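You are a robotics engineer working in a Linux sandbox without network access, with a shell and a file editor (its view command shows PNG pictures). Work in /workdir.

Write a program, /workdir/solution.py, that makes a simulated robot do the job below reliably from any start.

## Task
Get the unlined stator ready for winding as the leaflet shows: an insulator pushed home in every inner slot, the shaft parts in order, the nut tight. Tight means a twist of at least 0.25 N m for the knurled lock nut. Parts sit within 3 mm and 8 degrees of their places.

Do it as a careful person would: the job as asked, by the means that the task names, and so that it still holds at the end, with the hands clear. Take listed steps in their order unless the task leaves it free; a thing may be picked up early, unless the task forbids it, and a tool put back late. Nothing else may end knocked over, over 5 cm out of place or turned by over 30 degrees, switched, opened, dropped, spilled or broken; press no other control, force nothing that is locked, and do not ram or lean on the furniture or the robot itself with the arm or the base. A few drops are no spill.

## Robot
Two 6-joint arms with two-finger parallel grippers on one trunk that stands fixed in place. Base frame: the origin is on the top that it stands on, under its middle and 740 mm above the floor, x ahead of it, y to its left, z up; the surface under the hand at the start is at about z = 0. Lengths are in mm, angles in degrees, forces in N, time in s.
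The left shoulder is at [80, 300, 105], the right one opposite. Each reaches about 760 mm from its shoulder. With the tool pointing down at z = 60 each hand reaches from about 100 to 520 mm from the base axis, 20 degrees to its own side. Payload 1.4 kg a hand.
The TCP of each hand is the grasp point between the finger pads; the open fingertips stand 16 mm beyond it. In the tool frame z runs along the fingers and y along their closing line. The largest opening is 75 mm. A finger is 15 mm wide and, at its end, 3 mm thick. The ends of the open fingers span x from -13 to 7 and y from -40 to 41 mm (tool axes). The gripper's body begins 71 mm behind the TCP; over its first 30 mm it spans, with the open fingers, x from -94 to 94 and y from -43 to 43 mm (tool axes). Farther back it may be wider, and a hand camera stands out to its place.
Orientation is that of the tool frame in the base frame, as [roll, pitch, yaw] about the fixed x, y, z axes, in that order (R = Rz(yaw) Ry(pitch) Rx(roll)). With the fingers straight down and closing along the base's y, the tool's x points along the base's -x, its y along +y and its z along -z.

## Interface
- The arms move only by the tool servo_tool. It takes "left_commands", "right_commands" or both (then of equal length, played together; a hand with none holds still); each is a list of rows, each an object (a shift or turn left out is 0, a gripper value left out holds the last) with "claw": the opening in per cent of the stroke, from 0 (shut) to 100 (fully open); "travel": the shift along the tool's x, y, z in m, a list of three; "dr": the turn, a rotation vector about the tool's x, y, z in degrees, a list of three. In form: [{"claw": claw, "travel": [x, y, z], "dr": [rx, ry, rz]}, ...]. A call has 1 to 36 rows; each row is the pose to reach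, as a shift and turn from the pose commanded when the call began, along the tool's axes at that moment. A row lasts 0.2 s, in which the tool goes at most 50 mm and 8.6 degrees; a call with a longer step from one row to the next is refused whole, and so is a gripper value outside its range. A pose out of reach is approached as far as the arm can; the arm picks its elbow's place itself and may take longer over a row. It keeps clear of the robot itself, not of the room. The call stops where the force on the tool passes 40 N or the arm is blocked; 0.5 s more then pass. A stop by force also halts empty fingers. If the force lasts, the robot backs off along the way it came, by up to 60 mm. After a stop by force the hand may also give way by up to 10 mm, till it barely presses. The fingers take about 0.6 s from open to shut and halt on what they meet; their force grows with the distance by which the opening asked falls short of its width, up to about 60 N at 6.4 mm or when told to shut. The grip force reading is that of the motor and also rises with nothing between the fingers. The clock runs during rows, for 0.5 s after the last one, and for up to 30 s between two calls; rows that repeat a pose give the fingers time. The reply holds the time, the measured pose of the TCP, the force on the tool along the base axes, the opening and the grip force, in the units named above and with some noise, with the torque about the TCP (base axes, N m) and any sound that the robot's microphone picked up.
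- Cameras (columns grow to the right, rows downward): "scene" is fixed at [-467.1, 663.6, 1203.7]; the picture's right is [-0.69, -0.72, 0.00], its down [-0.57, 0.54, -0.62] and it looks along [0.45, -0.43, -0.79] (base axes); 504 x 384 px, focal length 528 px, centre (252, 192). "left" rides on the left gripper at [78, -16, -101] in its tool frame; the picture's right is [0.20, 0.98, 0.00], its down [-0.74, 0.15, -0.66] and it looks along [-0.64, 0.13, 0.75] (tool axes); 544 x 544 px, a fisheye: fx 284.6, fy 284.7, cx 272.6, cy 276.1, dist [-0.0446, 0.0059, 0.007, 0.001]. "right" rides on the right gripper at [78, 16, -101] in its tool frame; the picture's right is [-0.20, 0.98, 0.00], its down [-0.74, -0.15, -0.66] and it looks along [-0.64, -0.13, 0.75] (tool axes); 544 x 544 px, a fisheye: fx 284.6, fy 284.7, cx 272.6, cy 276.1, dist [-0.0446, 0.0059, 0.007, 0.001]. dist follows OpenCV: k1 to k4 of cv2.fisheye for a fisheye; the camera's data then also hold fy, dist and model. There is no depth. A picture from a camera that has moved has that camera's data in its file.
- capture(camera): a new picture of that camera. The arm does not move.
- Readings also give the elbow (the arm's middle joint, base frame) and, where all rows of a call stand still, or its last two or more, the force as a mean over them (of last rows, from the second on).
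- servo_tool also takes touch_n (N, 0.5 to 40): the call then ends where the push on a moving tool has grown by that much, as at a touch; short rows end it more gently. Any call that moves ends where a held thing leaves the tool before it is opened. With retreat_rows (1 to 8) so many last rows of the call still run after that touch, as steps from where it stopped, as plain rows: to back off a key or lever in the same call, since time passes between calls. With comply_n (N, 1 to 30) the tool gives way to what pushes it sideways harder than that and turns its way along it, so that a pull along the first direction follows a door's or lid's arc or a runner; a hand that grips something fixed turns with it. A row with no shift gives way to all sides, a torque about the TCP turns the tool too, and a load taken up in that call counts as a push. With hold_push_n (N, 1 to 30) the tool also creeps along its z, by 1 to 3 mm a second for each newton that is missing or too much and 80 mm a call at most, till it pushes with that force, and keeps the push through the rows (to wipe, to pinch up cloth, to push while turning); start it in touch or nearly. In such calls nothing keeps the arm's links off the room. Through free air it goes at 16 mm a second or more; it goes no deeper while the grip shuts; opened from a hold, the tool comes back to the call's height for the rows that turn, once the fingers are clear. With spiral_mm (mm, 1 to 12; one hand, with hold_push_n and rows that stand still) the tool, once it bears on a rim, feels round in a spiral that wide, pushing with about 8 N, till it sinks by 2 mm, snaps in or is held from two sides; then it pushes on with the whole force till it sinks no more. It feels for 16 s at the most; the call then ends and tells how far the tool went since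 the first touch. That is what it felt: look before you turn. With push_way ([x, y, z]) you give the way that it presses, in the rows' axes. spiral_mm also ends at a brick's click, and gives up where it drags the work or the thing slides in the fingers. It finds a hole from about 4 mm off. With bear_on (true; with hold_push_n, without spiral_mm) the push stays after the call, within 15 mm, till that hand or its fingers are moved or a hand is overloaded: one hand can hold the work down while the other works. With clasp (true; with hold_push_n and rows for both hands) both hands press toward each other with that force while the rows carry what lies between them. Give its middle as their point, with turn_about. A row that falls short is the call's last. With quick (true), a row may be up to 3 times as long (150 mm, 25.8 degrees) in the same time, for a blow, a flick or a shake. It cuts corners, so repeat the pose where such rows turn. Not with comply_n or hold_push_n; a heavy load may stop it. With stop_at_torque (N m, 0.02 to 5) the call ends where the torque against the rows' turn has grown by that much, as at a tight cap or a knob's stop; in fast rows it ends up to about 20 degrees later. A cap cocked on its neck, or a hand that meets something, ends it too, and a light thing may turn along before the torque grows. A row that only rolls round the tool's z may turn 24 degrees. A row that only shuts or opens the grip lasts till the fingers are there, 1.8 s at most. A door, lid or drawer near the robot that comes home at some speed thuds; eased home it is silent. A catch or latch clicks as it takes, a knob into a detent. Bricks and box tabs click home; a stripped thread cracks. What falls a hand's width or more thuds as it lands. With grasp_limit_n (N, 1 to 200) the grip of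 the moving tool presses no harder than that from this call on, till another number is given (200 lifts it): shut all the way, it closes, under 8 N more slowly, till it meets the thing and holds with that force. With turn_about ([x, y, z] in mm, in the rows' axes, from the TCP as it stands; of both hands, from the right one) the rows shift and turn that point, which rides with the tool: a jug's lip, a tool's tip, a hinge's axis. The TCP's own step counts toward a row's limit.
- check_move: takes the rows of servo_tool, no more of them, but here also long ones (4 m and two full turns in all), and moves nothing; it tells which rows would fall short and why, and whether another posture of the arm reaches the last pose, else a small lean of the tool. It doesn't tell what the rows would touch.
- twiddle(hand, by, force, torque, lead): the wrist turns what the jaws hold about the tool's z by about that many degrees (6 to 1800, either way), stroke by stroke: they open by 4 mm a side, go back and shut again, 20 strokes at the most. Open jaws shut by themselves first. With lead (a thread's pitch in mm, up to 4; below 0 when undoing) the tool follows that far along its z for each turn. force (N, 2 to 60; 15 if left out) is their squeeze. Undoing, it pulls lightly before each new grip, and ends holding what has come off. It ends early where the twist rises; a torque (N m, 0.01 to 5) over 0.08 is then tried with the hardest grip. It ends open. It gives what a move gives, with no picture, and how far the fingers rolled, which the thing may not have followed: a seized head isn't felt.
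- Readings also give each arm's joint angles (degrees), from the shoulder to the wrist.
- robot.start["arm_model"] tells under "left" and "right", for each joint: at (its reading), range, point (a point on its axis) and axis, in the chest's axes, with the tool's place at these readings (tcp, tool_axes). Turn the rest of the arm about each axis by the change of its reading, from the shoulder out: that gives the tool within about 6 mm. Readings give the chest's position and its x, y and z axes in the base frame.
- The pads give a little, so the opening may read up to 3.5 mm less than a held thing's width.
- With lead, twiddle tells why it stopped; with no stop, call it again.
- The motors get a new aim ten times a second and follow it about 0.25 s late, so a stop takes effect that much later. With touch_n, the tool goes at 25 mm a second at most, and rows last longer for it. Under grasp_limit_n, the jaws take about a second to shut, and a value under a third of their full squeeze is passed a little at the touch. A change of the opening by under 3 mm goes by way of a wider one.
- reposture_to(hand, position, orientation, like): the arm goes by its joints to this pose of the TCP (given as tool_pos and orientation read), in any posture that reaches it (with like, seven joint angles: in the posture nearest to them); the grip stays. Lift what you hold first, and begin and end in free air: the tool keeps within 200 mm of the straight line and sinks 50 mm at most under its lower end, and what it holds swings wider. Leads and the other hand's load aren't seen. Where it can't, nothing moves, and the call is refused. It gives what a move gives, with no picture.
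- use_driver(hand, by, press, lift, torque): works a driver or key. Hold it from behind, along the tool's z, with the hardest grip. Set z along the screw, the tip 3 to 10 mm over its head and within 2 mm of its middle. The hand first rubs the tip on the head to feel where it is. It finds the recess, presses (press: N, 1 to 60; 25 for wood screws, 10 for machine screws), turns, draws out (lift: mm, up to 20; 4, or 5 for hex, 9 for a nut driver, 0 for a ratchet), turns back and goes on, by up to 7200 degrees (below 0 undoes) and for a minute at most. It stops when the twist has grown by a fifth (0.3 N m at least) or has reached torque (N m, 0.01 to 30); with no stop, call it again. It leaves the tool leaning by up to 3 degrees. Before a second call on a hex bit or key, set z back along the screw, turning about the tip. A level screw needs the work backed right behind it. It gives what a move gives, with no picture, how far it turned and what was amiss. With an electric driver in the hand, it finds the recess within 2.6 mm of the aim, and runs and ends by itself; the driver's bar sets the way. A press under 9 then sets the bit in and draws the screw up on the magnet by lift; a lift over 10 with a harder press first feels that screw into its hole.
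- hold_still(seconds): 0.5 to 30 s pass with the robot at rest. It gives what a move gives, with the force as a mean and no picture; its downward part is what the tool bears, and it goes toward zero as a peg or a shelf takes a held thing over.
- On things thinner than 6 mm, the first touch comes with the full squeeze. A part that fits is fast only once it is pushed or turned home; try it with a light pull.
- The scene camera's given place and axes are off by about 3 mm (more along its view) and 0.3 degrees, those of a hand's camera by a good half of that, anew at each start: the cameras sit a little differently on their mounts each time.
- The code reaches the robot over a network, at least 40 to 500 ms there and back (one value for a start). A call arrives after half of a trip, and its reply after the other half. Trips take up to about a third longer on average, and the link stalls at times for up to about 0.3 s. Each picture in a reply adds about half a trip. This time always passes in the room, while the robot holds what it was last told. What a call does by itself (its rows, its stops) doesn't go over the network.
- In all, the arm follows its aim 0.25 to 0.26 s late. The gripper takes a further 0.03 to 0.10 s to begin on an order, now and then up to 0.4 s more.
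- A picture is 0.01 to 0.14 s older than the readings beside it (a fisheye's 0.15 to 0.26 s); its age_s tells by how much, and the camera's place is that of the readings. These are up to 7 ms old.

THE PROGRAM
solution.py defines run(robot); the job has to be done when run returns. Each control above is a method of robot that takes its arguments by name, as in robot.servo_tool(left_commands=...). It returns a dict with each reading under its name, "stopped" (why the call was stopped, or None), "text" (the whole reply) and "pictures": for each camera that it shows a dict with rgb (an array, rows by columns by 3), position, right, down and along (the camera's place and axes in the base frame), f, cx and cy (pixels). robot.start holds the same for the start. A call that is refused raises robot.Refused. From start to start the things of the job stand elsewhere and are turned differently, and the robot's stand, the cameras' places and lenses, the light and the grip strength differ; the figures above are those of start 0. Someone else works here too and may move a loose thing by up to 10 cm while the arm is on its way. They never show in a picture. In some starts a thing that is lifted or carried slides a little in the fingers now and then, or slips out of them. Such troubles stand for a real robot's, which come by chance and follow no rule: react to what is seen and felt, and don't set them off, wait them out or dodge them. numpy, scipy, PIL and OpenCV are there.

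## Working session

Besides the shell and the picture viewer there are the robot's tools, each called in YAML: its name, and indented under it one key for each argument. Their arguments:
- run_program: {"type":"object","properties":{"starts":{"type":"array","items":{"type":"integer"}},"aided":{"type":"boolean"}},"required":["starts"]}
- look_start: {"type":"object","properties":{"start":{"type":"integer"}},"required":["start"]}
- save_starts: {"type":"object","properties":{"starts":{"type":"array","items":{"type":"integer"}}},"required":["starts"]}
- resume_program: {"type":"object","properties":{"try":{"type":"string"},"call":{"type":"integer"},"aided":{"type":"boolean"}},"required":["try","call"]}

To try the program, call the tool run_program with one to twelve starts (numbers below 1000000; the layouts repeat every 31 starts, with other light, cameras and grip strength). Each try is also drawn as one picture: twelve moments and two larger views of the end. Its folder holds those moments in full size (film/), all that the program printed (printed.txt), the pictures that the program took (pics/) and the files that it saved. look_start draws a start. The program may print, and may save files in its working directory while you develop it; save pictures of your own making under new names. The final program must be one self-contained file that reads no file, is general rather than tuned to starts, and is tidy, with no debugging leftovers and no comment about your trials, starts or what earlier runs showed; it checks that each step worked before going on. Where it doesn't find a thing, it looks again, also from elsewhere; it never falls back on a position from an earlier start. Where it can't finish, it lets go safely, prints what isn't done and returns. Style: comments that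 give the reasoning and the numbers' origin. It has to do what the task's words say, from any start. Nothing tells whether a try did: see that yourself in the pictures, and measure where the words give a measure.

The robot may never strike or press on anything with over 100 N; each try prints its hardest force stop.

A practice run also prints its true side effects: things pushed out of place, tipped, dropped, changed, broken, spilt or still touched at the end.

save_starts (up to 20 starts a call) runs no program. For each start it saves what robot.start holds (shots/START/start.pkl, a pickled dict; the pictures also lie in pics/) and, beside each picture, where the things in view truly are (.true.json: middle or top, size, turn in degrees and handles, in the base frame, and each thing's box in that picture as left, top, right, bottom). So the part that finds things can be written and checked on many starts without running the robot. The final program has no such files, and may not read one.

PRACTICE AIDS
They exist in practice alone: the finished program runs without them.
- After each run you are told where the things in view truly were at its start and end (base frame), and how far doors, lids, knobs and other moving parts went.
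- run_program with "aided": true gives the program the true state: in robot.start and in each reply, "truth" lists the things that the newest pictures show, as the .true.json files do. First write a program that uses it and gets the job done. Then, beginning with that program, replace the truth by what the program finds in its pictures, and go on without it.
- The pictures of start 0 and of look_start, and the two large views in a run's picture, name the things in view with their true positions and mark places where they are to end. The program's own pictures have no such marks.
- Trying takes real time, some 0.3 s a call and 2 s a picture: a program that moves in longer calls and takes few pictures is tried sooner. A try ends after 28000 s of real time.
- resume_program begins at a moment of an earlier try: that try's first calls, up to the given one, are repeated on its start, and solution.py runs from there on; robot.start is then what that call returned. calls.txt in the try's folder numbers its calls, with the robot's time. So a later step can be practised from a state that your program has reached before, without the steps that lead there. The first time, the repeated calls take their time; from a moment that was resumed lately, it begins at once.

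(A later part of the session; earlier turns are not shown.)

```bash
cd /workdir && cat src/a_geometry.py src/b_shapes.py src/e_arm.py
```

```text
import collections
import contextlib
import functools
import itertools
import math

import cv2
import numpy as np
from scipy.optimize import least_squares, linear_sum_assignment
from scipy.spatial import ConvexHull
from scipy.spatial.transform import Rotation

# Lengths are in mm and angles in degrees throughout.

# ---------------------------------------------------------------- geometry

UP = np.array([0.0, 0.0, 1.0])
DOWN = np.diag([-1.0, 1.0, -1.0])      # tool axes with the fingers straight down


def rot_x(a):
    c, s = math.cos(math.radians(a)), math.sin(math.radians(a))
    return np.array([[1, 0, 0], [0, c, -s], [0, s, c]])


def rot_y(a):
    c, s = math.cos(math.radians(a)), math.sin(math.radians(a))
    return np.array([[c, 0, s], [0, 1, 0], [-s, 0, c]])


def rot_z(a):
    c, s = math.cos(math.radians(a)), math.sin(math.radians(a))
    return np.array([[c, -s, 0], [s, c, 0], [0, 0, 1]])


def from_rotvec(v):
    return cv2.Rodrigues(np.radians(np.asarray(v, float)))[0]


def to_rotvec(R):
    return Rotation.from_matrix(R).as_rotvec(degrees=True)


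def norm(v):
    return float(np.linalg.norm(v))


def wrap(a, period=360.0):
    return (a + period / 2) % period - period / 2


def heading(v):
    return math.degrees(math.atan2(v[1], v[0]))


def polar(radius, angle):
    a = np.radians(angle)
    return np.stack([radius * np.cos(a), radius * np.sin(a), 0 * a * radius], -1)


class Pose:
    """A rigid frame: place p and axes R (as columns)."""

    def __init__(self, p, R=np.eye(3)):
        self.p, self.R = np.array(p, float), R

    def __mul__(self, other):
        return Pose(self.p + self.R @ other.p, self.R @ other.R)

    def inv(self):
        return Pose(-self.R.T @ self.p, self.R.T)

    def out(self, points):
        """Points given in this frame, in the parent frame."""
        return np.asarray(points, float) @ self.R.T + self.p

    def into(self, points):
        return (np.asarray(points, float) - self.p) @ self.R

    def moved(self, shift):
        return Pose(self.p + shift, self.R)

    def nudged(self, x):
        """Shifted by x[:3] and turned about its own origin by the rotation vector x[3:]."""
        return Pose(self.p + x[:3], from_rotvec(x[3:6]) @ self.R)

    def toward(self, other, t):
        turn = from_rotvec(t * to_rotvec(other.R @ self.R.T))
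        return Pose(self.p + t * (other.p - self.p), turn @ self.R)

    def apart(self, other):
        return norm(self.p - other.p), norm(to_rotvec(self.R @ other.R.T))


# -------------------------------------------------------------- kinematics
# Link lengths and joint ranges are those of robot.start["arm_model"], taken at the
# readings (0, 0, 90, 0, 90, 0). The two arms mirror each other; side is +1 for the left.

JOINT_LOW = np.array([-148.0, -88, 2, -88, 2, -118])
JOINT_HIGH = np.array([173.0, 118, 175, 88, 178, 118])
FLANGE = np.array([[0, 0, 1.0], [0, 1, 0], [-1, 0, 0]])


def shoulder(side):
    return np.array([60.0, 300.0 * side, 105.0])


def chain(side, q):
    """The tool's pose, a point on each joint's axis, and the axes."""
    R1 = rot_z(-side * q[0])
    p2 = shoulder(side) + 20 * R1[:, 0]
    p3 = p2 + 264 * (R1 @ rot_y(q[1]))[:, 2]
    p4 = p3 + R1 @ rot_y(q[1] + q[2] - 90) @ [245, 0, 60]
    R4 = R1 @ rot_y(q[1] + q[2] + q[3] - 90)
    p5 = p4 + 74 * R4[:, 0]
    R5 = R4 @ rot_z(side * (q[4] - 90))
    R6 = R5 @ rot_x(-side * q[5])
    axes = [-side * UP, R1[:, 1], R1[:, 1], R1[:, 1], side * R4[:, 2], -side * R5[:, 0]]
    return (Pose(p5 + R6 @ [166.3, 0, -44], R6 @ FLANGE),
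            np.array([shoulder(side), p2, p3, p4, p5, p5]), np.array(axes))


def forward(side, q):
    return chain(side, q)[0]


def inverse(side, pose):
    """Joint angles (elbow up) for a tool pose, or None if it lies too far off."""
    wrist = pose.p - 166.3 * pose.R[:, 2] - 44 * pose.R[:, 0] - shoulder(side)
    azimuth = heading(wrist)
    M = rot_z(-azimuth) @ pose.R @ FLANGE.T
    pitch = wrap(heading([M[0, 0], -M[2, 0]]) - 90) + 90
    sway = math.degrees(math.asin(max(-1.0, min(1.0, M[1, 0]))))
    M = rot_z(-sway) @ rot_y(-pitch) @ M
    r = math.hypot(wrist[0], wrist[1]) - 20 - 74 * math.cos(math.radians(pitch))
    z = wrist[2] + 74 * math.sin(math.radians(pitch))
    span = math.hypot(r, z)
    cosine = (264 ** 2 + span ** 2 - 245 ** 2 - 60 ** 2) / (2 * 264 * span)
    if abs(cosine) > 1:
        return None
    q2 = math.atan2(r, z) - math.acos(cosine)
    forearm = heading([r - 264 * math.sin(q2), 264 * math.cos(q2) - z]) + heading([245, 60])
    q2 = math.degrees(q2)
    return np.array([-side * azimuth, q2, forearm - q2 + 90, pitch - forearm,
                     90 + side * sway, -side * heading([M[1, 1], M[2, 1]])])


def joint_room(q):
    """Degrees left before the nearest end of a joint's range."""
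    return -180.0 if q is None else float(min((q - JOINT_LOW).min(), (JOINT_HIGH - q).min()))


def camera_mount(side):
    """The hand camera in the tool frame, as specified."""
    u, _, v = np.linalg.svd([[0.2030 * side, -0.7385, -0.6430],
                             [0.9792, 0.1535 * side, 0.1328 * side],
                             [0.0, -0.6566, 0.7543]])
    return Pose([78.0, -16.0 * side, -101.0], u @ v)


# ------------------------------------------------------------------ shapes
# Sizes were measured in hand-camera pictures, against the arms' own travel.

SLOTS = 14
SLOT_STEP = 360.0 / SLOTS
CORE_RADIUS, CORE_BOTTOM, CORE_TOP = 76.0, 58.0, 78.5
EYELET_CIRCLE, EYELET_RADIUS, EYELET_Z = 65.6, 5.3, 79.8     # the white liners of the outer slots
SLOT_CIRCLE = 50.1                     # the middle of each inner slot's wide end
SHAFT_RADIUS, SHAFT_TOP = 7.5, 164.0
EYELETS = polar(EYELET_CIRCLE, np.arange(SLOTS) * SLOT_STEP) + EYELET_Z * UP


def circle(radius):
    return polar(radius, np.arange(0, 360, 10.0))


def teardrop(radius):
    """An insulator's outline round the middle of its wide end; the narrow end lies toward -x."""
    flank = 90 + TAPER
    return np.r_[polar(radius, np.linspace(-flank, flank, 15)),
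                 polar(radius - 3.1, np.linspace(flank, 360 - flank, 9)) - [TEARDROP_LENGTH, 0, 0]]


def resting_axes(down):
    """The axes of a part that rests with this direction of its own frame down."""
    down = np.array(down) / norm(down)
    axis = np.cross(UP, down)
    return from_rotvec((axis / norm(axis) if norm(axis) else np.array([1, 0, 0]))
                       * math.degrees(math.acos(-down[2])))


class Shape:
    """A kind of part. Its frame has the origin in its foot and z along its bore.

    tint weighs the logs of red, green and blue so that the part is lighter than all that lies
    round it, by about contrast; downs are the directions on which it can rest.
    """

    def __init__(self, name, layers, bore, tint, contrast, downs, period=0.0):
        self.name, self.bore, self.tint, self.contrast, self.period = name, bore, tint, contrast, period
        self.solids = [np.r_[outline + low * UP, outline + high * UP] for outline, low, high in layers]
        self.corners = np.concatenate(self.solids)
        self.middle = (self.corners.min(0) + self.corners.max(0)) / 2
        self.height, self.radius = self.corners[:, 2].max(), self.corners[:, 0].max()
        self.rests = [resting_axes(down) for down in downs]

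    def resting(self, R, middle, floor):
        """The pose with these axes that has its middle over that point and lies on the floor."""
        p = middle - R @ self.middle
        return Pose([p[0], p[1], floor - (self.corners @ R[2]).min()], R)


def ring(name, diameter, height, bore, tint, contrast, period=0.0):
    return Shape(name, [(circle(diameter / 2), 0, height)], circle(bore / 2), tint, contrast,
                 [(0, 0, -1), (1, 0, 0)], period)


TEARDROP_LENGTH, TAPER = 11.9, 15.0    # between the middles of the two round ends; a flank's slant
BODY_LENGTH = 21.5                     # what goes into the slot; the cuff stays above the core
WHITE = (0.5, -2.0, 2.5)
# Lying, an insulator rests on its cuff and its foot, so 3.7 degrees off level.
INSULATOR = Shape("insulator", [(teardrop(7.4), BODY_LENGTH, 32.0), (teardrop(6.0), 0.8, BODY_LENGTH)],
                  teardrop(4.8), WHITE, 0.5,
                  [(0, 0, -1), (-0.26, 0.97, -0.065), (-0.26, -0.97, -0.065), (1, 0, -0.065), (0, 0, 1)], 360.0)
CUFF = Shape("cuff", [(teardrop(7.4), BODY_LENGTH, 32.0)], teardrop(4.8), WHITE, 0.5, [])     # what shows of one in its slot
GUARD = ring("red hub guard", 52, 12, 19.5, (1, -1, 0), 0.9)
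SPACER = ring("brass spacer", 24.5, 34, 15.5, (0.6, 0.4, -1), 0.7)
PLATE = ring("green index plate", 53, 10, 15.5, (-0.3, 1.6, -0.8), 0.6, SLOT_STEP)
COLLAR = ring("black collar", 30, 20, 15.5, (0.8, -1.8, 0), 1.0)
NUT = ring("lock nut", 36, 14, 15.0, (1.0, -1.2, 1.2), 0.5)
SHAFT_PARTS = [GUARD, SPACER, PLATE, COLLAR, NUT]      # in the leaflet's order
WEIGHTS = {INSULATOR: 0.0, GUARD: 0.25, SPACER: 0.75, PLATE: 1.0, COLLAR: 0.6, NUT: 0.7}   # N, from the wrist's sag


class Solids:
    """Some convex bodies, each given by its corners."""

    def __init__(self, bodies):
        faces = [np.unique(ConvexHull(body).equations.round(5), axis=0) for body in bodies]
        self.corners, self.faces = np.concatenate(bodies), np.concatenate(faces)
        self.firsts = np.cumsum([0] + [len(f) for f in faces[:-1]])

    def outside(self, points):
        return points @ self.faces[:, :3].T + self.faces[:, 3]

    def gap(self, points):
        """How far the nearest of these points is from the bodies, or a little less."""
        return float(np.maximum.reduceat(self.outside(points), self.firsts, 1).min()) if len(points) else 99.0

    def hide(self, eye, points, margin):
        """Which points lie behind one of the bodies, grown by margin, as seen from eye."""
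        near, far = self.outside(eye) - margin, self.outside(points) - margin
        cross = near / (near - far + 1e-9)
        enter = np.maximum.reduceat(np.where(far < near, cross, 0), self.firsts, 1)
        leave = np.minimum.reduceat(np.where(far >= near, cross, 1), self.firsts, 1)
        return (enter < np.minimum(leave, 1)).any(1)


def block(xs, ys, zs):
    return np.array(list(itertools.product(xs, ys, zs)), float)


def finger_bodies(opening):
    """The fingers in the tool frame: flat wedges, 3 mm thick at the tip and 25 mm at the root."""
    profile = [(4, 16), (10, -65), (-97, -65), (-97, -53), (-9, 16)]
    finger = np.array([(x, opening / 2 + thick * (3 + 0.28 * (16 - z)), z) for x, z in profile for thick in (0, 1)])
    return [finger, finger * [1, -1, 1], block((-100, 10), (-43, 43), (-65, -101))]


@functools.cache
def fingers(opening):
    return Solids(finger_bodies(opening))


@functools.cache
def hand(side, opening):
    """The whole hand in the tool frame: fingers and palm, wrist, camera and its stalk."""
    wrist = np.array([[x - 44, y, z] for x, y, _ in polar(36.0, np.arange(0, 360, 45.0)) for z in (-100, -200)])
    return Solids(finger_bodies(opening) + [wrist, block((68, 110), (-31 * side, -side), (-97, -139)),
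                                            block((-20, 72), (-31 * side, 15 * side), (-108, -139))])


# -------------------------------------------------------------------- arms

PINCH = np.array([-3.0, 0.0, 11.0])    # the middle of the pads near their tips, in the tool frame
# Friction holds a moving joint this far behind its command (measured from the readings).
FRICTION_LAG = np.array([0.25, 0.6, 0.5, 0.45, 0.5, 0.4])
# What may be wrong with an arm's readings, with the usual value and the spread of each, as fitted
# to hand-camera pictures: joint offsets, play in the gears, sag per N m of weight, the camera's
# seat (mm, degrees), and the shift and tilt of the whole arm.
OFFSET, PLAY, SAG, SEAT, FOOT = slice(0, 6), slice(6, 12), slice(12, 18), slice(18, 24), slice(24, 29)
USUAL_ERROR = np.r_[[0, 0.25, 0.15, 0, 0, 0], [0.1, 0.04, 0.01, 0.01, 0.06, 0.01],
                    [0, 0.04, 0, 0.34, 0.76, 0], [0, 0, 0, 0, 0, 0], [0, 0, 0.5, -0.1, -0.55]]
ERROR_SPREAD = np.r_[[0.5, 0.4, 0.3, 3.0, 2.2, 2.5], [0.04] * 6, [0.01, 0.03, 0.04, 0.15, 0.15, 0.01],
                     [1.8, 1.6, 1.8, 0.15, 0.15, 0.15], [0.9, 1.1, 1.1, 0.2, 0.25]]
# In this posture the errors turn the tool but hardly shift it, as if the arms were zeroed there.
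HOME = np.array([0.5, 25.1, 74.5, 81.0, 89.3, 0.5])
PARK = np.array([-60.0, -10, 92, 82, 90, 0])               # high up, and swung out to the arm's own side
STIFFNESS = np.radians([80.0, 80, 80, 10, 10, 10])           # N m for each degree off the command
# Joints that hardly turn in a short approach are wound up by this much first, so that
# their friction always acts the same way.
WIND_UP = np.array([1.0, 0.8, 0, 0, 1.5, 2.0])
LINK_WEIGHTS = np.array([14.0, 10.0, 4.5, 4.0, 8.0])        # N, rough: the sag factors absorb the scale


class Mishap(Exception):
    """Something didn't go as planned; the text says what."""


def weight_torques(side, q):
    """The torque of the arm's own weight on each joint, in N m."""
    tool, points, axes = chain(side, q)
    middles = np.r_[(points[1:4] + points[2:5]) / 2, points[4] + np.outer([20, 80], tool.R[:, 2])]
    levers = np.array([LINK_WEIGHTS[max(j - 1, 0):] @ (middles[max(j - 1, 0):] - points[j]) for j in range(6)])
    return (axes[:, 1] * levers[:, 0] - axes[:, 0] * levers[:, 1]) / 1000


class Stance:
    """An arm's joint readings, with the way that each joint last went."""

    def __init__(self, side, q, way):
        self.side, self.q, self.way, self.torques = side, q, way.copy(), weight_torques(side, q)

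    def angles(self, model):
        errors = model.errors
        return self.q + errors[OFFSET] - errors[PLAY] * self.way + errors[SAG] * self.torques

    def camera(self, model):
        return model.foot * forward(self.side, self.angles(model)) * model.seat


class ArmModel:
    """One guess at an arm's reading errors, with the frames that follow from it."""

    def __init__(self, side, errors):
        self.errors, self.seat = errors, camera_mount(side).nudged(errors[SEAT])
        foot = np.r_[errors[FOOT], 0] - [0, 0, 0, 0, errors[OFFSET][1], 0]
        true_home = forward(side, Stance(side, HOME, np.zeros(6)).angles(self))
        self.foot = Pose(forward(side, HOME).p).nudged(foot) * Pose(-true_home.p)


class Arm:
    """Moves one arm in true coordinates, making up for its reading errors and its friction."""

    def __init__(self, robot, name):
        self.robot, self.name, self.side = robot, name, 1 if name == "left" else -1
        self.model = ArmModel(self.side, USUAL_ERROR)
        self.way = np.zeros(6)
        self.read(robot.start)
        self.command = self.q.copy()       # as joint readings; the robot never reports it
        self.trim = np.zeros(6)            # what the last careful approach had to add to the command
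        self.adrift = False                # whether a stop has left the command uncertain
        self.burden = 0.0                  # the weight of what the hand carries, in N
        self.claw = 75.0                   # the opening asked for
        self.doubt = 0.0                   # what the planner adds to the cost of using this arm

    def read(self, reply):
        value = lambda key: np.array(reply[f"{self.name}_{key}"], float)
        R = Rotation.from_euler("xyz", value("orientation"), degrees=True).as_matrix()
        q = inverse(self.side, Pose(value("tool_pos"), R))
        self.q = np.delete(value("joint angles"), 2) if q is None else q
        self.force, self.torque = value("ft_force"), value("wrist_torque")
        self.opening, self.reply = float(value("grip_width")), reply

    @property
    def angles(self):
        return Stance(self.side, self.q, self.way).angles(self.model)

    @property
    def tool(self):
        return self.place(self.angles)

    def place(self, angles):
        return self.model.foot * forward(self.side, angles)

    def solve(self, pose):
        return inverse(self.side, self.model.foot.inv() * pose)

    def reading_for(self, angles):
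        """What the motors read at these true angles, the play aside."""
        return angles - self.model.errors[OFFSET] - self.model.errors[SAG] * weight_torques(self.side, angles)

    def springs(self, angles, point):
        """How far each joint's command must lead it for each N and each N m exerted at this point of the tool."""
        tool, joints, axes = chain(self.side, angles)
        return np.c_[np.cross(axes, (tool.out(point) - joints) / 1000), axes] / STIFFNESS[:, None]

    def room(self, angles):
        return -180.0 if angles is None else joint_room(angles - self.model.errors[OFFSET])

    def look(self):
        picture = self.robot.capture(camera=self.name)["pictures"][self.name]
        u, _, v = np.linalg.svd(np.array([picture[k] for k in ("right", "down", "along")]).T)
        q = inverse(self.side, Pose(picture["position"], u @ v) * camera_mount(self.side).inv())
        self.q = self.q if q is None else q
        return View(picture, self, Stance(self.side, self.q, self.way))

    def send(self, commands, **options):
        """Play these joint commands as rows."""
        for first in range(0, len(commands), 36):
            origin, rows = forward(self.side, self.command).inv(), []
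            for command in commands[first:first + 36]:
                step = origin * forward(self.side, command)
                rows.append({"travel": (step.p / 1000).tolist(), "dr": to_rotvec(step.R).tolist(),
                             "claw": float(np.clip(self.claw / 0.75, 0, 100))})
            try:
                self.read(self.robot.servo_tool(**{f"{self.name}_commands": rows}, **options))
            except self.robot.Refused as refusal:
                raise Mishap(f"the {self.name} arm refused a move: {refusal}") from refusal
            self.command = command
            trouble = self.reply["stopped"] or next((key for key in self.reply if "out of reach" in key), None)
            if trouble:
                # The robot now takes about the pose that it has reached as its command.
                self.command, self.adrift = self.q.copy(), True
                raise Mishap(f"the {self.name} arm stopped: {trouble}")

    def follow(self, path, rest=0, **options):
        """Go through these true joint angles, a row each, and rest for some rows at the last."""
        if any(self.room(angles) < -2 for angles in path):
            raise Mishap(f"the {self.name} arm can't reach that far")
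        commands, turned = [], self.angles
        for angles in path:
            moved = abs(angles - turned) > 0.15
            self.way = np.where(moved, np.sign(angles - turned), self.way)
            turned = np.where(moved, angles, turned)
            command = self.reading_for(angles) + (FRICTION_LAG + self.model.errors[PLAY]) * self.way + self.trim \
                + self.springs(angles, PINCH)[:, 2] * self.burden
            commands.append(np.clip(command, JOINT_LOW + 0.3, JOINT_HIGH - 0.3))
        self.send(self.within_row_limits(commands) + commands[-1:] * rest, **options)

    def within_row_limits(self, commands):
        rows = [self.command]
        for command in commands:
            last = rows[-1]
            shift, turn = forward(self.side, last).apart(forward(self.side, command))
            count = max(1, math.ceil(shift / 44), math.ceil(turn / 8))
            rows += [last + (command - last) * (i + 1) / count for i in range(count)]
        return rows[1:]

    def line(self, start, goal, step):
        """Joint angles along a straight line of the tool, in steps of that many mm."""
        shift, turn = start.apart(goal)
        count = max(1, math.ceil(shift / step), math.ceil(turn / 7))
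        return [self.solve(start.toward(goal, (i + 1) / count)) for i in range(count)]

    def between(self, a, b, shift, turn):
        """Joint angles from a, which is left out, to b, in steps that shift and turn the tool about so far."""
        poses = [forward(self.side, a + (b - a) * t) for t in np.linspace(0, 1, 5)]
        count = max(1, math.ceil(4 * max(max(np.divide(p.apart(q), (shift, turn))) for p, q in zip(poses, poses[1:]))))
        return [a + (b - a) * (i + 1) / count for i in range(count)]

    def travel(self, corners, rest=0):
        """Go by the joints through these corners."""
        legs = zip([self.angles] + corners, corners)
        self.follow([angles for a, b in legs for angles in self.between(a, b, 40, 7.5)], rest)

    def shift(self, by, step=6.0):
        self.follow(self.line(self.tool, self.tool.moved(by), step))

    def settle(self, goal, back, within):
        """Bring the tool to this pose from a little way back. Friction scatters each approach by a
        millimetre or so; after a larger miss it is made again, with part of the miss made up for."""
        start, aim, trim = goal.moved(back), self.solve(goal), self.trim
        if min(self.room(aim), self.room(self.solve(start))) < 0:
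            raise Mishap(f"the {self.name} arm can't reach that far")
        wound = self.solve(start)
        wound += WIND_UP * np.where(wound < aim - 0.1, -1, 1) * (abs(wound - aim) < 1.0)
        for _ in range(5):
            self.follow(self.line(self.tool, start, 15)[:-1] + [wound] * 2 + self.line(start, goal, 4), 2)
            miss, off = aim - self.angles, self.tool.p - goal.p
            log('settle', norm(off), miss, self.trim)  #DBG
            if self.adrift:
                self.command, self.adrift = self.command - miss, False
            else:
                self.trim = np.clip(self.trim + miss * (0.6 if norm(off) > within else 0.2), -1, 1)
            if norm(off) < within:
                return
            within += 0.15
        if norm(off) > 4:
            self.trim = trim
            raise Mishap(f"something is in the {self.name} hand's way")

    def press(self, tools, loads, point, rest=1, **options):
        """Go through these tool poses, with the springs of the joints stretched so far that the tool
        bears on what it meets with these loads: a force (N) at this point of it, then a torque (N m)."""
        path = [self.solve(tool) for tool in tools]
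        if any(angles is None for angles in path):
            raise Mishap(f"the {self.name} arm can't reach that far")
        self.follow([angles + self.springs(angles, point)[:, :len(load)] @ load for angles, load in zip(path, loads)],
                    rest, **options)

    def grip(self, opening, **options):
        """Work the jaws, with the command set where the arm is, as it creeps toward any other."""
        self.claw = opening
        self.send([self.q + self.trim + self.springs(self.q, PINCH)[:, 2] * self.burden], **options)
```

```bash
cd /workdir && cat src/g_scene.py src/f_calibrate.py; sed -n 238,258p src/i_job.py
```

```text
# ------------------------------------------------------------------- scene

RACK_LENGTH, RACK_WIDTH, RACK_TOP, PEG_TOP = 248.0, 42.0, 12.0, 31.0
PEGS = block(np.arange(-3, 4) * 34.0, (0,), (RACK_TOP,))
LIKELY, SURE = 0.47, 0.65              # matches of an outline: chance gives up to 0.45, a true part mostly 0.7
MAP_STEP = 4.0
MAP = np.stack(np.meshgrid(np.arange(-20, 640, MAP_STEP), np.arange(-640, 880, MAP_STEP), [0.0], indexing="ij"), -1)[:, :, 0]
STATOR_BODY = Solids([np.r_[polar(r, np.arange(0, 360, 22.5)) + low * UP, polar(r, np.arange(0, 360, 22.5)) + high * UP]
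                      for r, low, high in ((CORE_RADIUS + 2, CORE_BOTTOM, EYELET_Z), (SHAFT_RADIUS, CORE_TOP, SHAFT_TOP))])


def cell(points):
    """The indices of the map's cells under these points."""
    index = np.clip(np.round((points - MAP[0, 0])[..., :2] / MAP_STEP), 0, np.array(MAP.shape[:2]) - 1).astype(int)
    return index[..., 0], index[..., 1]


def patches(mask, least):
    """The connected pieces of a mask on the map, without all that is under least cells wide."""
    mask = cv2.morphologyEx(mask.astype(np.uint8), cv2.MORPH_CLOSE, np.ones((3, 3)))
    count, labels = cv2.connectedComponents(cv2.morphologyEx(mask, cv2.MORPH_OPEN, np.ones((least | 1,) * 2)))
    return [labels == k for k in range(1, count)]


def column(radius, low, high, step=5.0):
    """Points on the wall and the top of an upright cylinder."""
    def rim(r):
        return polar(r, np.linspace(0, 360, int(6.3 * r / step) + 2)[1:])

    return np.concatenate([rim(radius) + z * UP for z in np.linspace(low, high, int((high - low) / step) + 2)]
                          + [rim(r) + high * UP for r in np.arange(radius - step, 0, -step)])


@functools.cache
def skin(shape):
    """Points on a part's surface, in its own frame."""
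    if shape is INSULATOR:
        return np.concatenate([teardrop(7.4 if z >= BODY_LENGTH else 6.0)[::2] + z * UP for z in (0, 7, 14, 22, 27, 32)])
    return column(shape.radius, 0, shape.height)


# The camera mast between the arms, and the arms' round feet.
ROBOT_POINTS = np.concatenate([column(52, 0, 70, 9), column(36, 70, 110, 9), column(24, 110, 330, 9)]
                              + [column(42, 0, 60, 9) + shoulder(side) * [1, 1, 0] for side in (1, -1)])


STATOR_POINTS = np.concatenate([column(CORE_RADIUS, CORE_BOTTOM, CORE_TOP, 6), EYELETS + 2 * UP,
                                column(SHAFT_RADIUS, CORE_TOP, SHAFT_TOP, 4), column(72, 0, 16, 8)])
RACK_POINTS = block(np.linspace(-RACK_LENGTH, RACK_LENGTH, 50) / 2, np.linspace(-RACK_WIDTH, RACK_WIDTH, 9) / 2, (RACK_TOP,))
PEG_POINTS = (PEGS[:, None] + block((-3, 0, 3), (-6, 0, 6), (10, PEG_TOP - RACK_TOP))).reshape(-1, 3)


class Thing:
    """A loose part, as it was last seen."""

    def __init__(self, shape, pose, floor):
        self.shape, self.pose, self.floor = shape, pose, floor
        self.failures = 0
        self.doubted = False               # whether a close look has missed it where others saw it
        self.chain = []                    # where it is planned to be put down on its way

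    @property
    def middle(self):
        return self.pose.out(self.shape.middle)

    @property
    def upright(self):
        return self.pose.R[2, 2] > 0.9


class Scene:
    """What is known of the bench and the things on it."""

    def __init__(self, stator):
        self.stator, self.things = stator, []
        self.lined = set()                 # the slots that have their insulator
        self.proud = set()                 # those of them in which it isn't home yet
        self.stack = []                    # the parts that are on the shaft
        self.clear = self.behind = np.zeros(MAP.shape[:2], bool)       # bare bench; behind a board's front
        self.racks, self.boards = [], np.zeros((0, 3))
        self.mirages = []                  # places that looked like a part, and held none

    def slot(self, k):
        """The pose of an insulator whose foot is just at the mouth of slot k."""
        return self.stator * Pose([0, 0, 0], rot_z((k + 0.5) * SLOT_STEP)) * Pose([SLOT_CIRCLE, 0, CORE_TOP])

    def seat(self, shape):
        """The pose of a shaft part in its place."""
        return self.stator.moved((CORE_TOP + sum(s.height for s in SHAFT_PARTS[:SHAFT_PARTS.index(shape)])) * UP)

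    def fixtures(self):
        """Points on all that stays where it is."""
        return np.concatenate([ROBOT_POINTS, self.boards, self.stator.out(STATOR_POINTS)]
                              + [rack.out(RACK_POINTS) for rack in self.racks]
                              + [self.seat(shape).out(skin(shape)) for shape in self.stack])

    def obstacles(self, without=None):
        """Points on all that a hand has to keep clear of, but for this thing and its peg."""
        pegs = np.concatenate([rack.out(PEG_POINTS) for rack in self.racks] + [np.zeros((0, 3))])
        if without is not None:
            pegs = pegs[np.linalg.norm((pegs - without.middle)[:, :2], axis=1) > 15]
        cuff = skin(INSULATOR)[skin(INSULATOR)[:, 2] > 30] - BODY_LENGTH * UP
        return np.concatenate([self.fixtures(), pegs] + [self.slot(k).out(cuff) for k in self.lined]
                              + [t.pose.out(skin(t.shape)) for t in self.things if t is not without])

    def free_spots(self, without):
        """Bare places on the bench, well apart, where a part can be put down in between."""
        bare = self.clear.copy()
        for thing in [without] + self.things:
            near = np.linalg.norm(MAP[..., :2] - thing.middle[:2], axis=-1) < thing.shape.radius + 16
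            bare[near] = thing is without and thing.floor == 0
        bare[cell(self.obstacles(without))] = False
        room = MAP_STEP * cv2.distanceTransform(np.pad(bare, 1).astype(np.uint8), cv2.DIST_L2, 5)[1:-1, 1:-1]
        left, right = (np.linalg.norm((MAP - shoulder(side))[..., :2], axis=-1) for side in (1, -1))
        # An arm has most freedom about 290 mm from its shoulder, and a short carry is better.
        # The mast and the arms' feet leave a hand little room.
        worth = np.minimum(room, 90) - 0.04 * np.linalg.norm(MAP - self.stator.p, axis=-1) \
            - np.maximum(0, 165 - np.minimum(np.linalg.norm(MAP, axis=-1), np.minimum(left, right)))
        spots = []
        for reach, count in ((np.maximum(left, right), 3), (left, 4), (right, 4)):
            score = np.where((room > without.shape.radius + 18) & (abs(reach - 290) < 160), worth - 0.25 * abs(reach - 290), -np.inf)
            for _ in range(count):
                for spot in spots:
                    score[np.linalg.norm(MAP - spot, axis=-1) < 60] = -np.inf
                if np.isfinite(score.max()):
                    spots.append(MAP[np.unravel_index(score.argmax(), score.shape)])
        return spots

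    def in_sight(self, view, points):
        """Which points a view shows, steeply enough to be of use, with neither hand nor stator in between."""
        points = np.asarray(points, float)
        ray = view.pose.p - points
        hidden = STATOR_BODY.hide(self.stator.into(view.pose.p), self.stator.into(points.reshape(-1, 3)), 1.0)
        return view.shows(points, 4.0) & (np.linalg.norm(ray, axis=-1) < 1.9 * ray[..., 2]) & ~hidden.reshape(ray.shape[:-1])

    def overhead(self, view, level):
        """The view's log colours on the map's cells at that level, and which cells it shows."""
        cells = MAP + level * UP
        coarse = self.in_sight(view, cells[1::3, 1::3]).astype(np.float32)
        shown = cv2.resize(coarse, cells.shape[1::-1], interpolation=cv2.INTER_LINEAR) > 0.8
        return np.log(view.sample(cv2.GaussianBlur(view.rgb, (0, 0), 1.2), cells) + np.float32(12)), shown

    def map_bench(self, views):
        """Tell bare bench, racks and standing boards apart by the median colour of all views."""
        x, y = MAP[..., 0], MAP[..., 1] - self.stator.p[1]
        mostly_bench = (abs(x - 250) < 160) & (abs(y) < 420) & (np.hypot(x - self.stator.p[0], y) > 110)
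        layers = []
        for view in views:
            colour, shown = self.overhead(view, 8.0)
            if (shown & mostly_bench).sum() > 500:
                layers.append(np.where(shown[..., None], colour - np.median(colour[shown & mostly_bench], 0), np.inf))
        layers = np.sort(layers, 0)
        count = np.isfinite(layers[..., :1]).sum(0)
        seen = count[..., 0] > 0
        red, green, blue = np.moveaxis(np.where(count > 0, np.take_along_axis(layers, count[None] // 2 % len(layers), 0)[0], 0), -1, 0)
        greenness, warmth = cv2.blur(green - (red + blue) / 2, (2, 2)), red - blue
        self.clear = seen & (abs(greenness) < 0.045) & (abs(warmth) < 0.2) & (abs(green) < 0.45)

        # Insulators may hide a piece of a rack, so its full length is slid along what shows of it.
        self.racks, wood = [], np.clip(warmth, 0, 0.2) * (abs(greenness + 0.1) < 0.085)
        along = block(np.arange(-RACK_LENGTH / 2, RACK_LENGTH / 2 + 1, 2), (-14, 0, 14), (0,))
        for patch in sorted(patches((wood > 0.15) & (green > -0.4), 6), key=lambda patch: -patch.sum()):
            middle, sides, turn = cv2.minAreaRect(MAP[patch][:, :2].astype(np.float32))
            if max(sides) > 80 and min(sides) < 70 and abs(middle[1] - self.stator.p[1]) < 560:
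                piece = Pose([*middle, 0], rot_z(turn + 90 * (sides[1] > sides[0])))
                rack = max((piece * Pose([shift, 0, 0]) for shift in range(-90, 91, 2)),
                           key=lambda rack: wood[cell(rack.out(along))].sum())
                if wood[cell(rack.out(along))].mean() > 0.13 and all(norm(rack.p - r.p) > 100 for r in self.racks):
                    self.racks.append(rack)

        # The leaflet leans back by 25 degrees from its front edge and is 200 mm tall; take it as steeper.
        standing = sum(patches(seen & (greenness < -0.04) & (x > 350), 14), np.zeros(x.shape, np.uint8))
        self.behind = np.cumsum(standing, 0) > 0
        wider = cv2.dilate(standing, np.ones((1, 7)))
        fronts = [MAP[wider[:, j].argmax(), j] for j in np.nonzero(wider.any(0))[0][::2]]
        self.boards = (np.reshape(fronts, (-1, 1, 3)) + np.outer(np.arange(0, 216, 8.0), [0.33, 0, 1])).reshape(-1, 3)

    # ---- finding the loose parts

    def missing(self, shape):
        placed = len(self.lined) if shape is INSULATOR else int(shape in self.stack)
        return (SLOTS if shape is INSULATOR else 1) - placed - sum(t.shape is shape for t in self.things)

    def floors_near(self, shape, point):
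        """The levels on which a part seen near this point may rest."""
        floors = {0.0}
        if any((abs(rack.into(point)[:2]) < [RACK_LENGTH / 2 + 10, RACK_WIDTH / 2 + 10]).all() for rack in self.racks):
            floors.add(RACK_TOP)
        if shape is INSULATOR:
            floors |= {t.floor + t.shape.height for t in self.things
                       if t.shape.radius > 20 and norm((t.middle - point)[:2]) < t.shape.radius + 12}
        return floors

    def taken(self, shape, point):
        """Whether a part can't be here, as something known is."""
        for thing in self.things:
            reach = 14.0 if thing.shape is INSULATOR else thing.shape.radius + 4
            rides = shape is INSULATOR and thing.shape.radius > 20 and point[2] > thing.shape.height + 5
            if norm((thing.middle - point)[:2]) < reach and not rides:
                return True
        return norm((point - self.stator.p)[:2]) < 72 or any(kind is shape and norm((place - point)[:2]) < 12 for kind, place in self.mirages)

    def spots(self, shape, layers):
        """Points where, in most of the views, something stands out as this part would; strongest first."""
        size, found = (7.0 if shape is INSULATOR else 0.6 * shape.radius) / MAP_STEP, []
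        for level, pictures in layers.items():
            total, count = 0.0, 0.0
            for colour, shown in pictures:
                weight = shown.astype(np.float32)
                tint = colour @ np.float32(shape.tint) * weight
                near, wide = (cv2.GaussianBlur(tint, (0, 0), s) / (cv2.GaussianBlur(weight, (0, 0), s) + 1e-3)
                              for s in (0.8 * size, 2.5 * size))
                total, count = total + np.clip((near - wide) / shape.contrast, -0.3, 0.8) * weight, count + weight
            lift = total / (count + 0.3)
            peaks = (lift > 0.12) & (lift >= cv2.dilate(lift, np.ones((int(size) * 2 + 3,) * 2)))
            found += zip(lift[peaks], MAP[peaks] + level * UP)
        spots = []
        for _, point in sorted(found, key=lambda f: -f[0]):
            reach = [norm((point - shoulder(side))[:2]) for side in (1, -1)]
            if not self.behind[cell(point)] and 50 < min(reach) < 600 and norm(point[:2]) > 55 and abs(point[1] - self.stator.p[1]) < 620 \
                    and all(norm((point - other)[:2]) > 12 for other in spots):
                spots.append(point)
        return spots

    def best_views(self, views, point, count):
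        """The views that show the surroundings of this point largest and most steeply."""
        around = point + block((-12, 12), (-12, 12), (0,))
        views = [view for view in views if self.in_sight(view, around).all()]
        return sorted(views, key=lambda view: norm(view.pose.p - point) ** 2 / (view.pose.p - point)[2])[:count]

    def weigh(self, shape, pose, floor, views):
        """How well the best of these views bear out a part in this pose, and the part as they have it."""
        fits = sorted((best_match(view, shape, [pose], 2.5) for view in views), key=lambda f: -f[0])[:4]
        return np.mean([f[0] for f in fits]), Thing(shape, Pose(np.mean([f[1].p for f in fits], 0), fits[0][1].R), floor)

    def identify(self, shape, point, views):
        """The part that best explains what the views show near this point, and how well."""
        views, found = self.best_views(views, point, 6), [(0.0, None)]
        for floor, view in itertools.product(self.floors_near(shape, point), views[:2]):
            match, pose = best_match(view, shape, rest_poses(view, shape, view.pixels(point), floor, shape.rests), 14)
            if match > 0.35:
                found.append(self.weigh(shape, pose, floor, views))
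        return max(found, key=lambda f: f[0])

    def on_pegs(self, views):
        """In a row on a rack the insulators run together in a picture, so each peg is tried by itself."""
        found = []
        for rack in self.racks:
            for peg in rack.out(PEGS):
                near = self.best_views(views, peg + 16 * UP, 6)
                poses = [INSULATOR.resting(rack.R @ rot_z(turn), peg, RACK_TOP) for turn in (90, -90)]
                if near and not self.taken(INSULATOR, peg):
                    found += [self.weigh(INSULATOR, best_match(view, INSULATOR, [pose], 6)[1], RACK_TOP, near)
                              for view in near[:2] for pose in poses]
        return found

    def search(self, views):
        """Look in these views for the parts that are not accounted for."""
        layers = {level: [self.overhead(view, level) for view in views] for level in (10.0, 26.0)}
        for shape in SHAFT_PARTS + [INSULATOR]:
            wanted = self.missing(shape)
            if wanted <= 0:
                continue
            found = self.on_pegs(views) if shape is INSULATOR else []
            self.admit(found, SURE)
            for point in self.spots(shape, layers)[:3 * wanted + 10]:
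                if self.missing(shape) > 0 and not self.taken(shape, point):
                    found.append(self.identify(shape, point, views))
                    self.admit(found[-1:], SURE)
            self.admit(found, LIKELY)
            self.debug = getattr(self, 'debug', {}); self.debug[shape.name] = found  #DBG

    def confirm(self, thing, view):
        """Refine a thing's pose from a close view. Gives whether it is still there."""
        shape = thing.shape
        turns = [0] if shape is not INSULATOR and thing.upright else [0, -15, 15, -30, 30, 180, 165, 195]
        match, pose = best_match(view, shape, [shape.resting(rot_z(turn) @ thing.pose.R, thing.middle, thing.floor)
                                               for turn in turns], 6)
        log('match', match)  #DBG
        if match < LIKELY:
            return False
        if shape is PLATE and thing.upright:
            pose = pose * Pose([0, 0, 0], rot_z(notch_turn(view, pose)[0]))
        thing.pose = pose
        return True

    def take_stock(self, views):
        """Learn from views that are locked on the stator what is in its slots and on its shaft."""
        if not self.stack:
            cuffs = [rise_over(views, CUFF, self.slot(k).moved(-BODY_LENGTH * UP), np.arange(-1, 16, 0.5)) for k in range(SLOTS)]
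            log('cuffs', np.array(cuffs).T * [[10], [1]])  #DBG
            self.lined = {k for k, (match, _) in enumerate(cuffs) if match > 0.4}
            self.proud = {k for k in self.lined if cuffs[k][1] > 1.5}
        for shape in SHAFT_PARTS[len(self.stack):-1][:len(self.lined) == SLOTS]:
            match, rise = rise_over(views, shape, self.seat(shape), np.arange(-3, 3.1, 0.5))
            log('on the shaft?', shape.name, match, rise)  #DBG
            if self.missing(shape) and match > LIKELY and abs(rise) < 2:
                self.stack.append(shape)

    def update(self, views):
        """Forget the things that these views show to be gone, and look for all that is missing."""
        for thing in list(self.things):
            near = self.best_views(views, thing.middle, 4)
            if len(near) >= 2 and self.weigh(thing.shape, thing.pose, thing.floor, near)[0] < 0.3:
                self.things.remove(thing)
        if views:
            self.search(views)

    def admit(self, found, least):
        for match, thing in sorted(found, key=lambda f: -f[0]):
            if match > least and self.missing(thing.shape) > 0 and not self.taken(thing.shape, thing.middle):
                thing.match = match  #DBG
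                self.things.append(thing)


# ------------------------------------------------------------- calibration

def stator_frame(x):
    return Pose([x[0], x[1], 0.0], rot_z(x[2]))


def pose_miss(a, b):
    return np.r_[a.p - b.p, to_rotvec(a.R @ b.R.T)]


class Sighting:
    """A view's camera pose in the stator's frame, and how far that is to be trusted."""

    def __init__(self, view, stator):
        self.arm, self.stance, self.pose = view.arm, view.stance, stator.inv() * view.pose
        points = stator.out(EYELETS[view.eyelets[0]])
        slope = np.array([(view.pixels(points, view.pose.nudged(0.01 * e)) - view.pixels(points)).ravel()
                          for e in np.eye(6)]).T / 0.01
        # An eyelet is found to about 0.12 px, and a joint is where its model says to 0.08 degrees.
        _, joints, axes = chain(self.stance.side, self.stance.q)
        wobble = 0.08 * np.c_[np.radians(np.cross(axes, view.pose.p - joints)), axes]
        spread = 0.12 ** 2 * np.linalg.inv(slope.T @ slope) + wobble.T @ wobble \
            + np.diag([0.2, 0.2, 0.2, 0.03, 0.03, 0.03]) ** 2
        self.weight = np.linalg.inv(np.linalg.cholesky(spread))


def calibrate(arms, stator, sightings):
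    """Fit the arms' reading errors and the stator's place to all that the cameras saw."""
    def unpack(x):
        errors = USUAL_ERROR + ERROR_SPREAD * x[3:].reshape(len(arms), -1)
        return stator_frame(x), {arm: ArmModel(arm.side, e) for arm, e in zip(arms, errors)}

    def misses(x):
        frame, models = unpack(x)
        return np.concatenate([x[3:]] + [s.weight @ pose_miss(s.stance.camera(models[s.arm]), frame * s.pose)
                                         for s in sightings])

    x = np.concatenate([stator.p[:2], [heading(stator.R[:, 0])]]
                       + [(arm.model.errors - USUAL_ERROR) / ERROR_SPREAD for arm in arms])
    fit = least_squares(misses, x, loss="soft_l1", f_scale=2.0, ftol=1e-4)
    stator, models = unpack(fit.x)
    for arm in arms:
        arm.model = models[arm]
    return stator


        arm.burden, self.inspected, thing.doubted = WEIGHTS[shape], False, False
        arm.shift(way_out, 5)

    def let_go(self, opening):
        self.held, self.arm.burden = None, 0.0
        self.arm.grip(opening)

    def shelve(self):
        """Give up on what the held part was to do: it goes back on the bench."""
        step = self.held
        self.planner.failed[step.hold, step.target] += 2
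        plan = self.planner.relay(step.thing, step.hold)
        step.target, step.tries = step.thing.pose if plan is None else plan.target, 0

    def put_down(self):
        """Set the part on the bench, level, for another grasp."""
        arm, step, shape = self.arm, self.held, self.held.thing.shape
        floor = round(step.target.out(shape.corners)[:, 2].min())
        way = self.planner.on_bench(step.hold, shape, step.target, floor, self.scene.obstacles(step.thing), 0.5, -3.0)
        if way is None:
            raise Mishap(f"there is no room to put the {shape.name} down")
```

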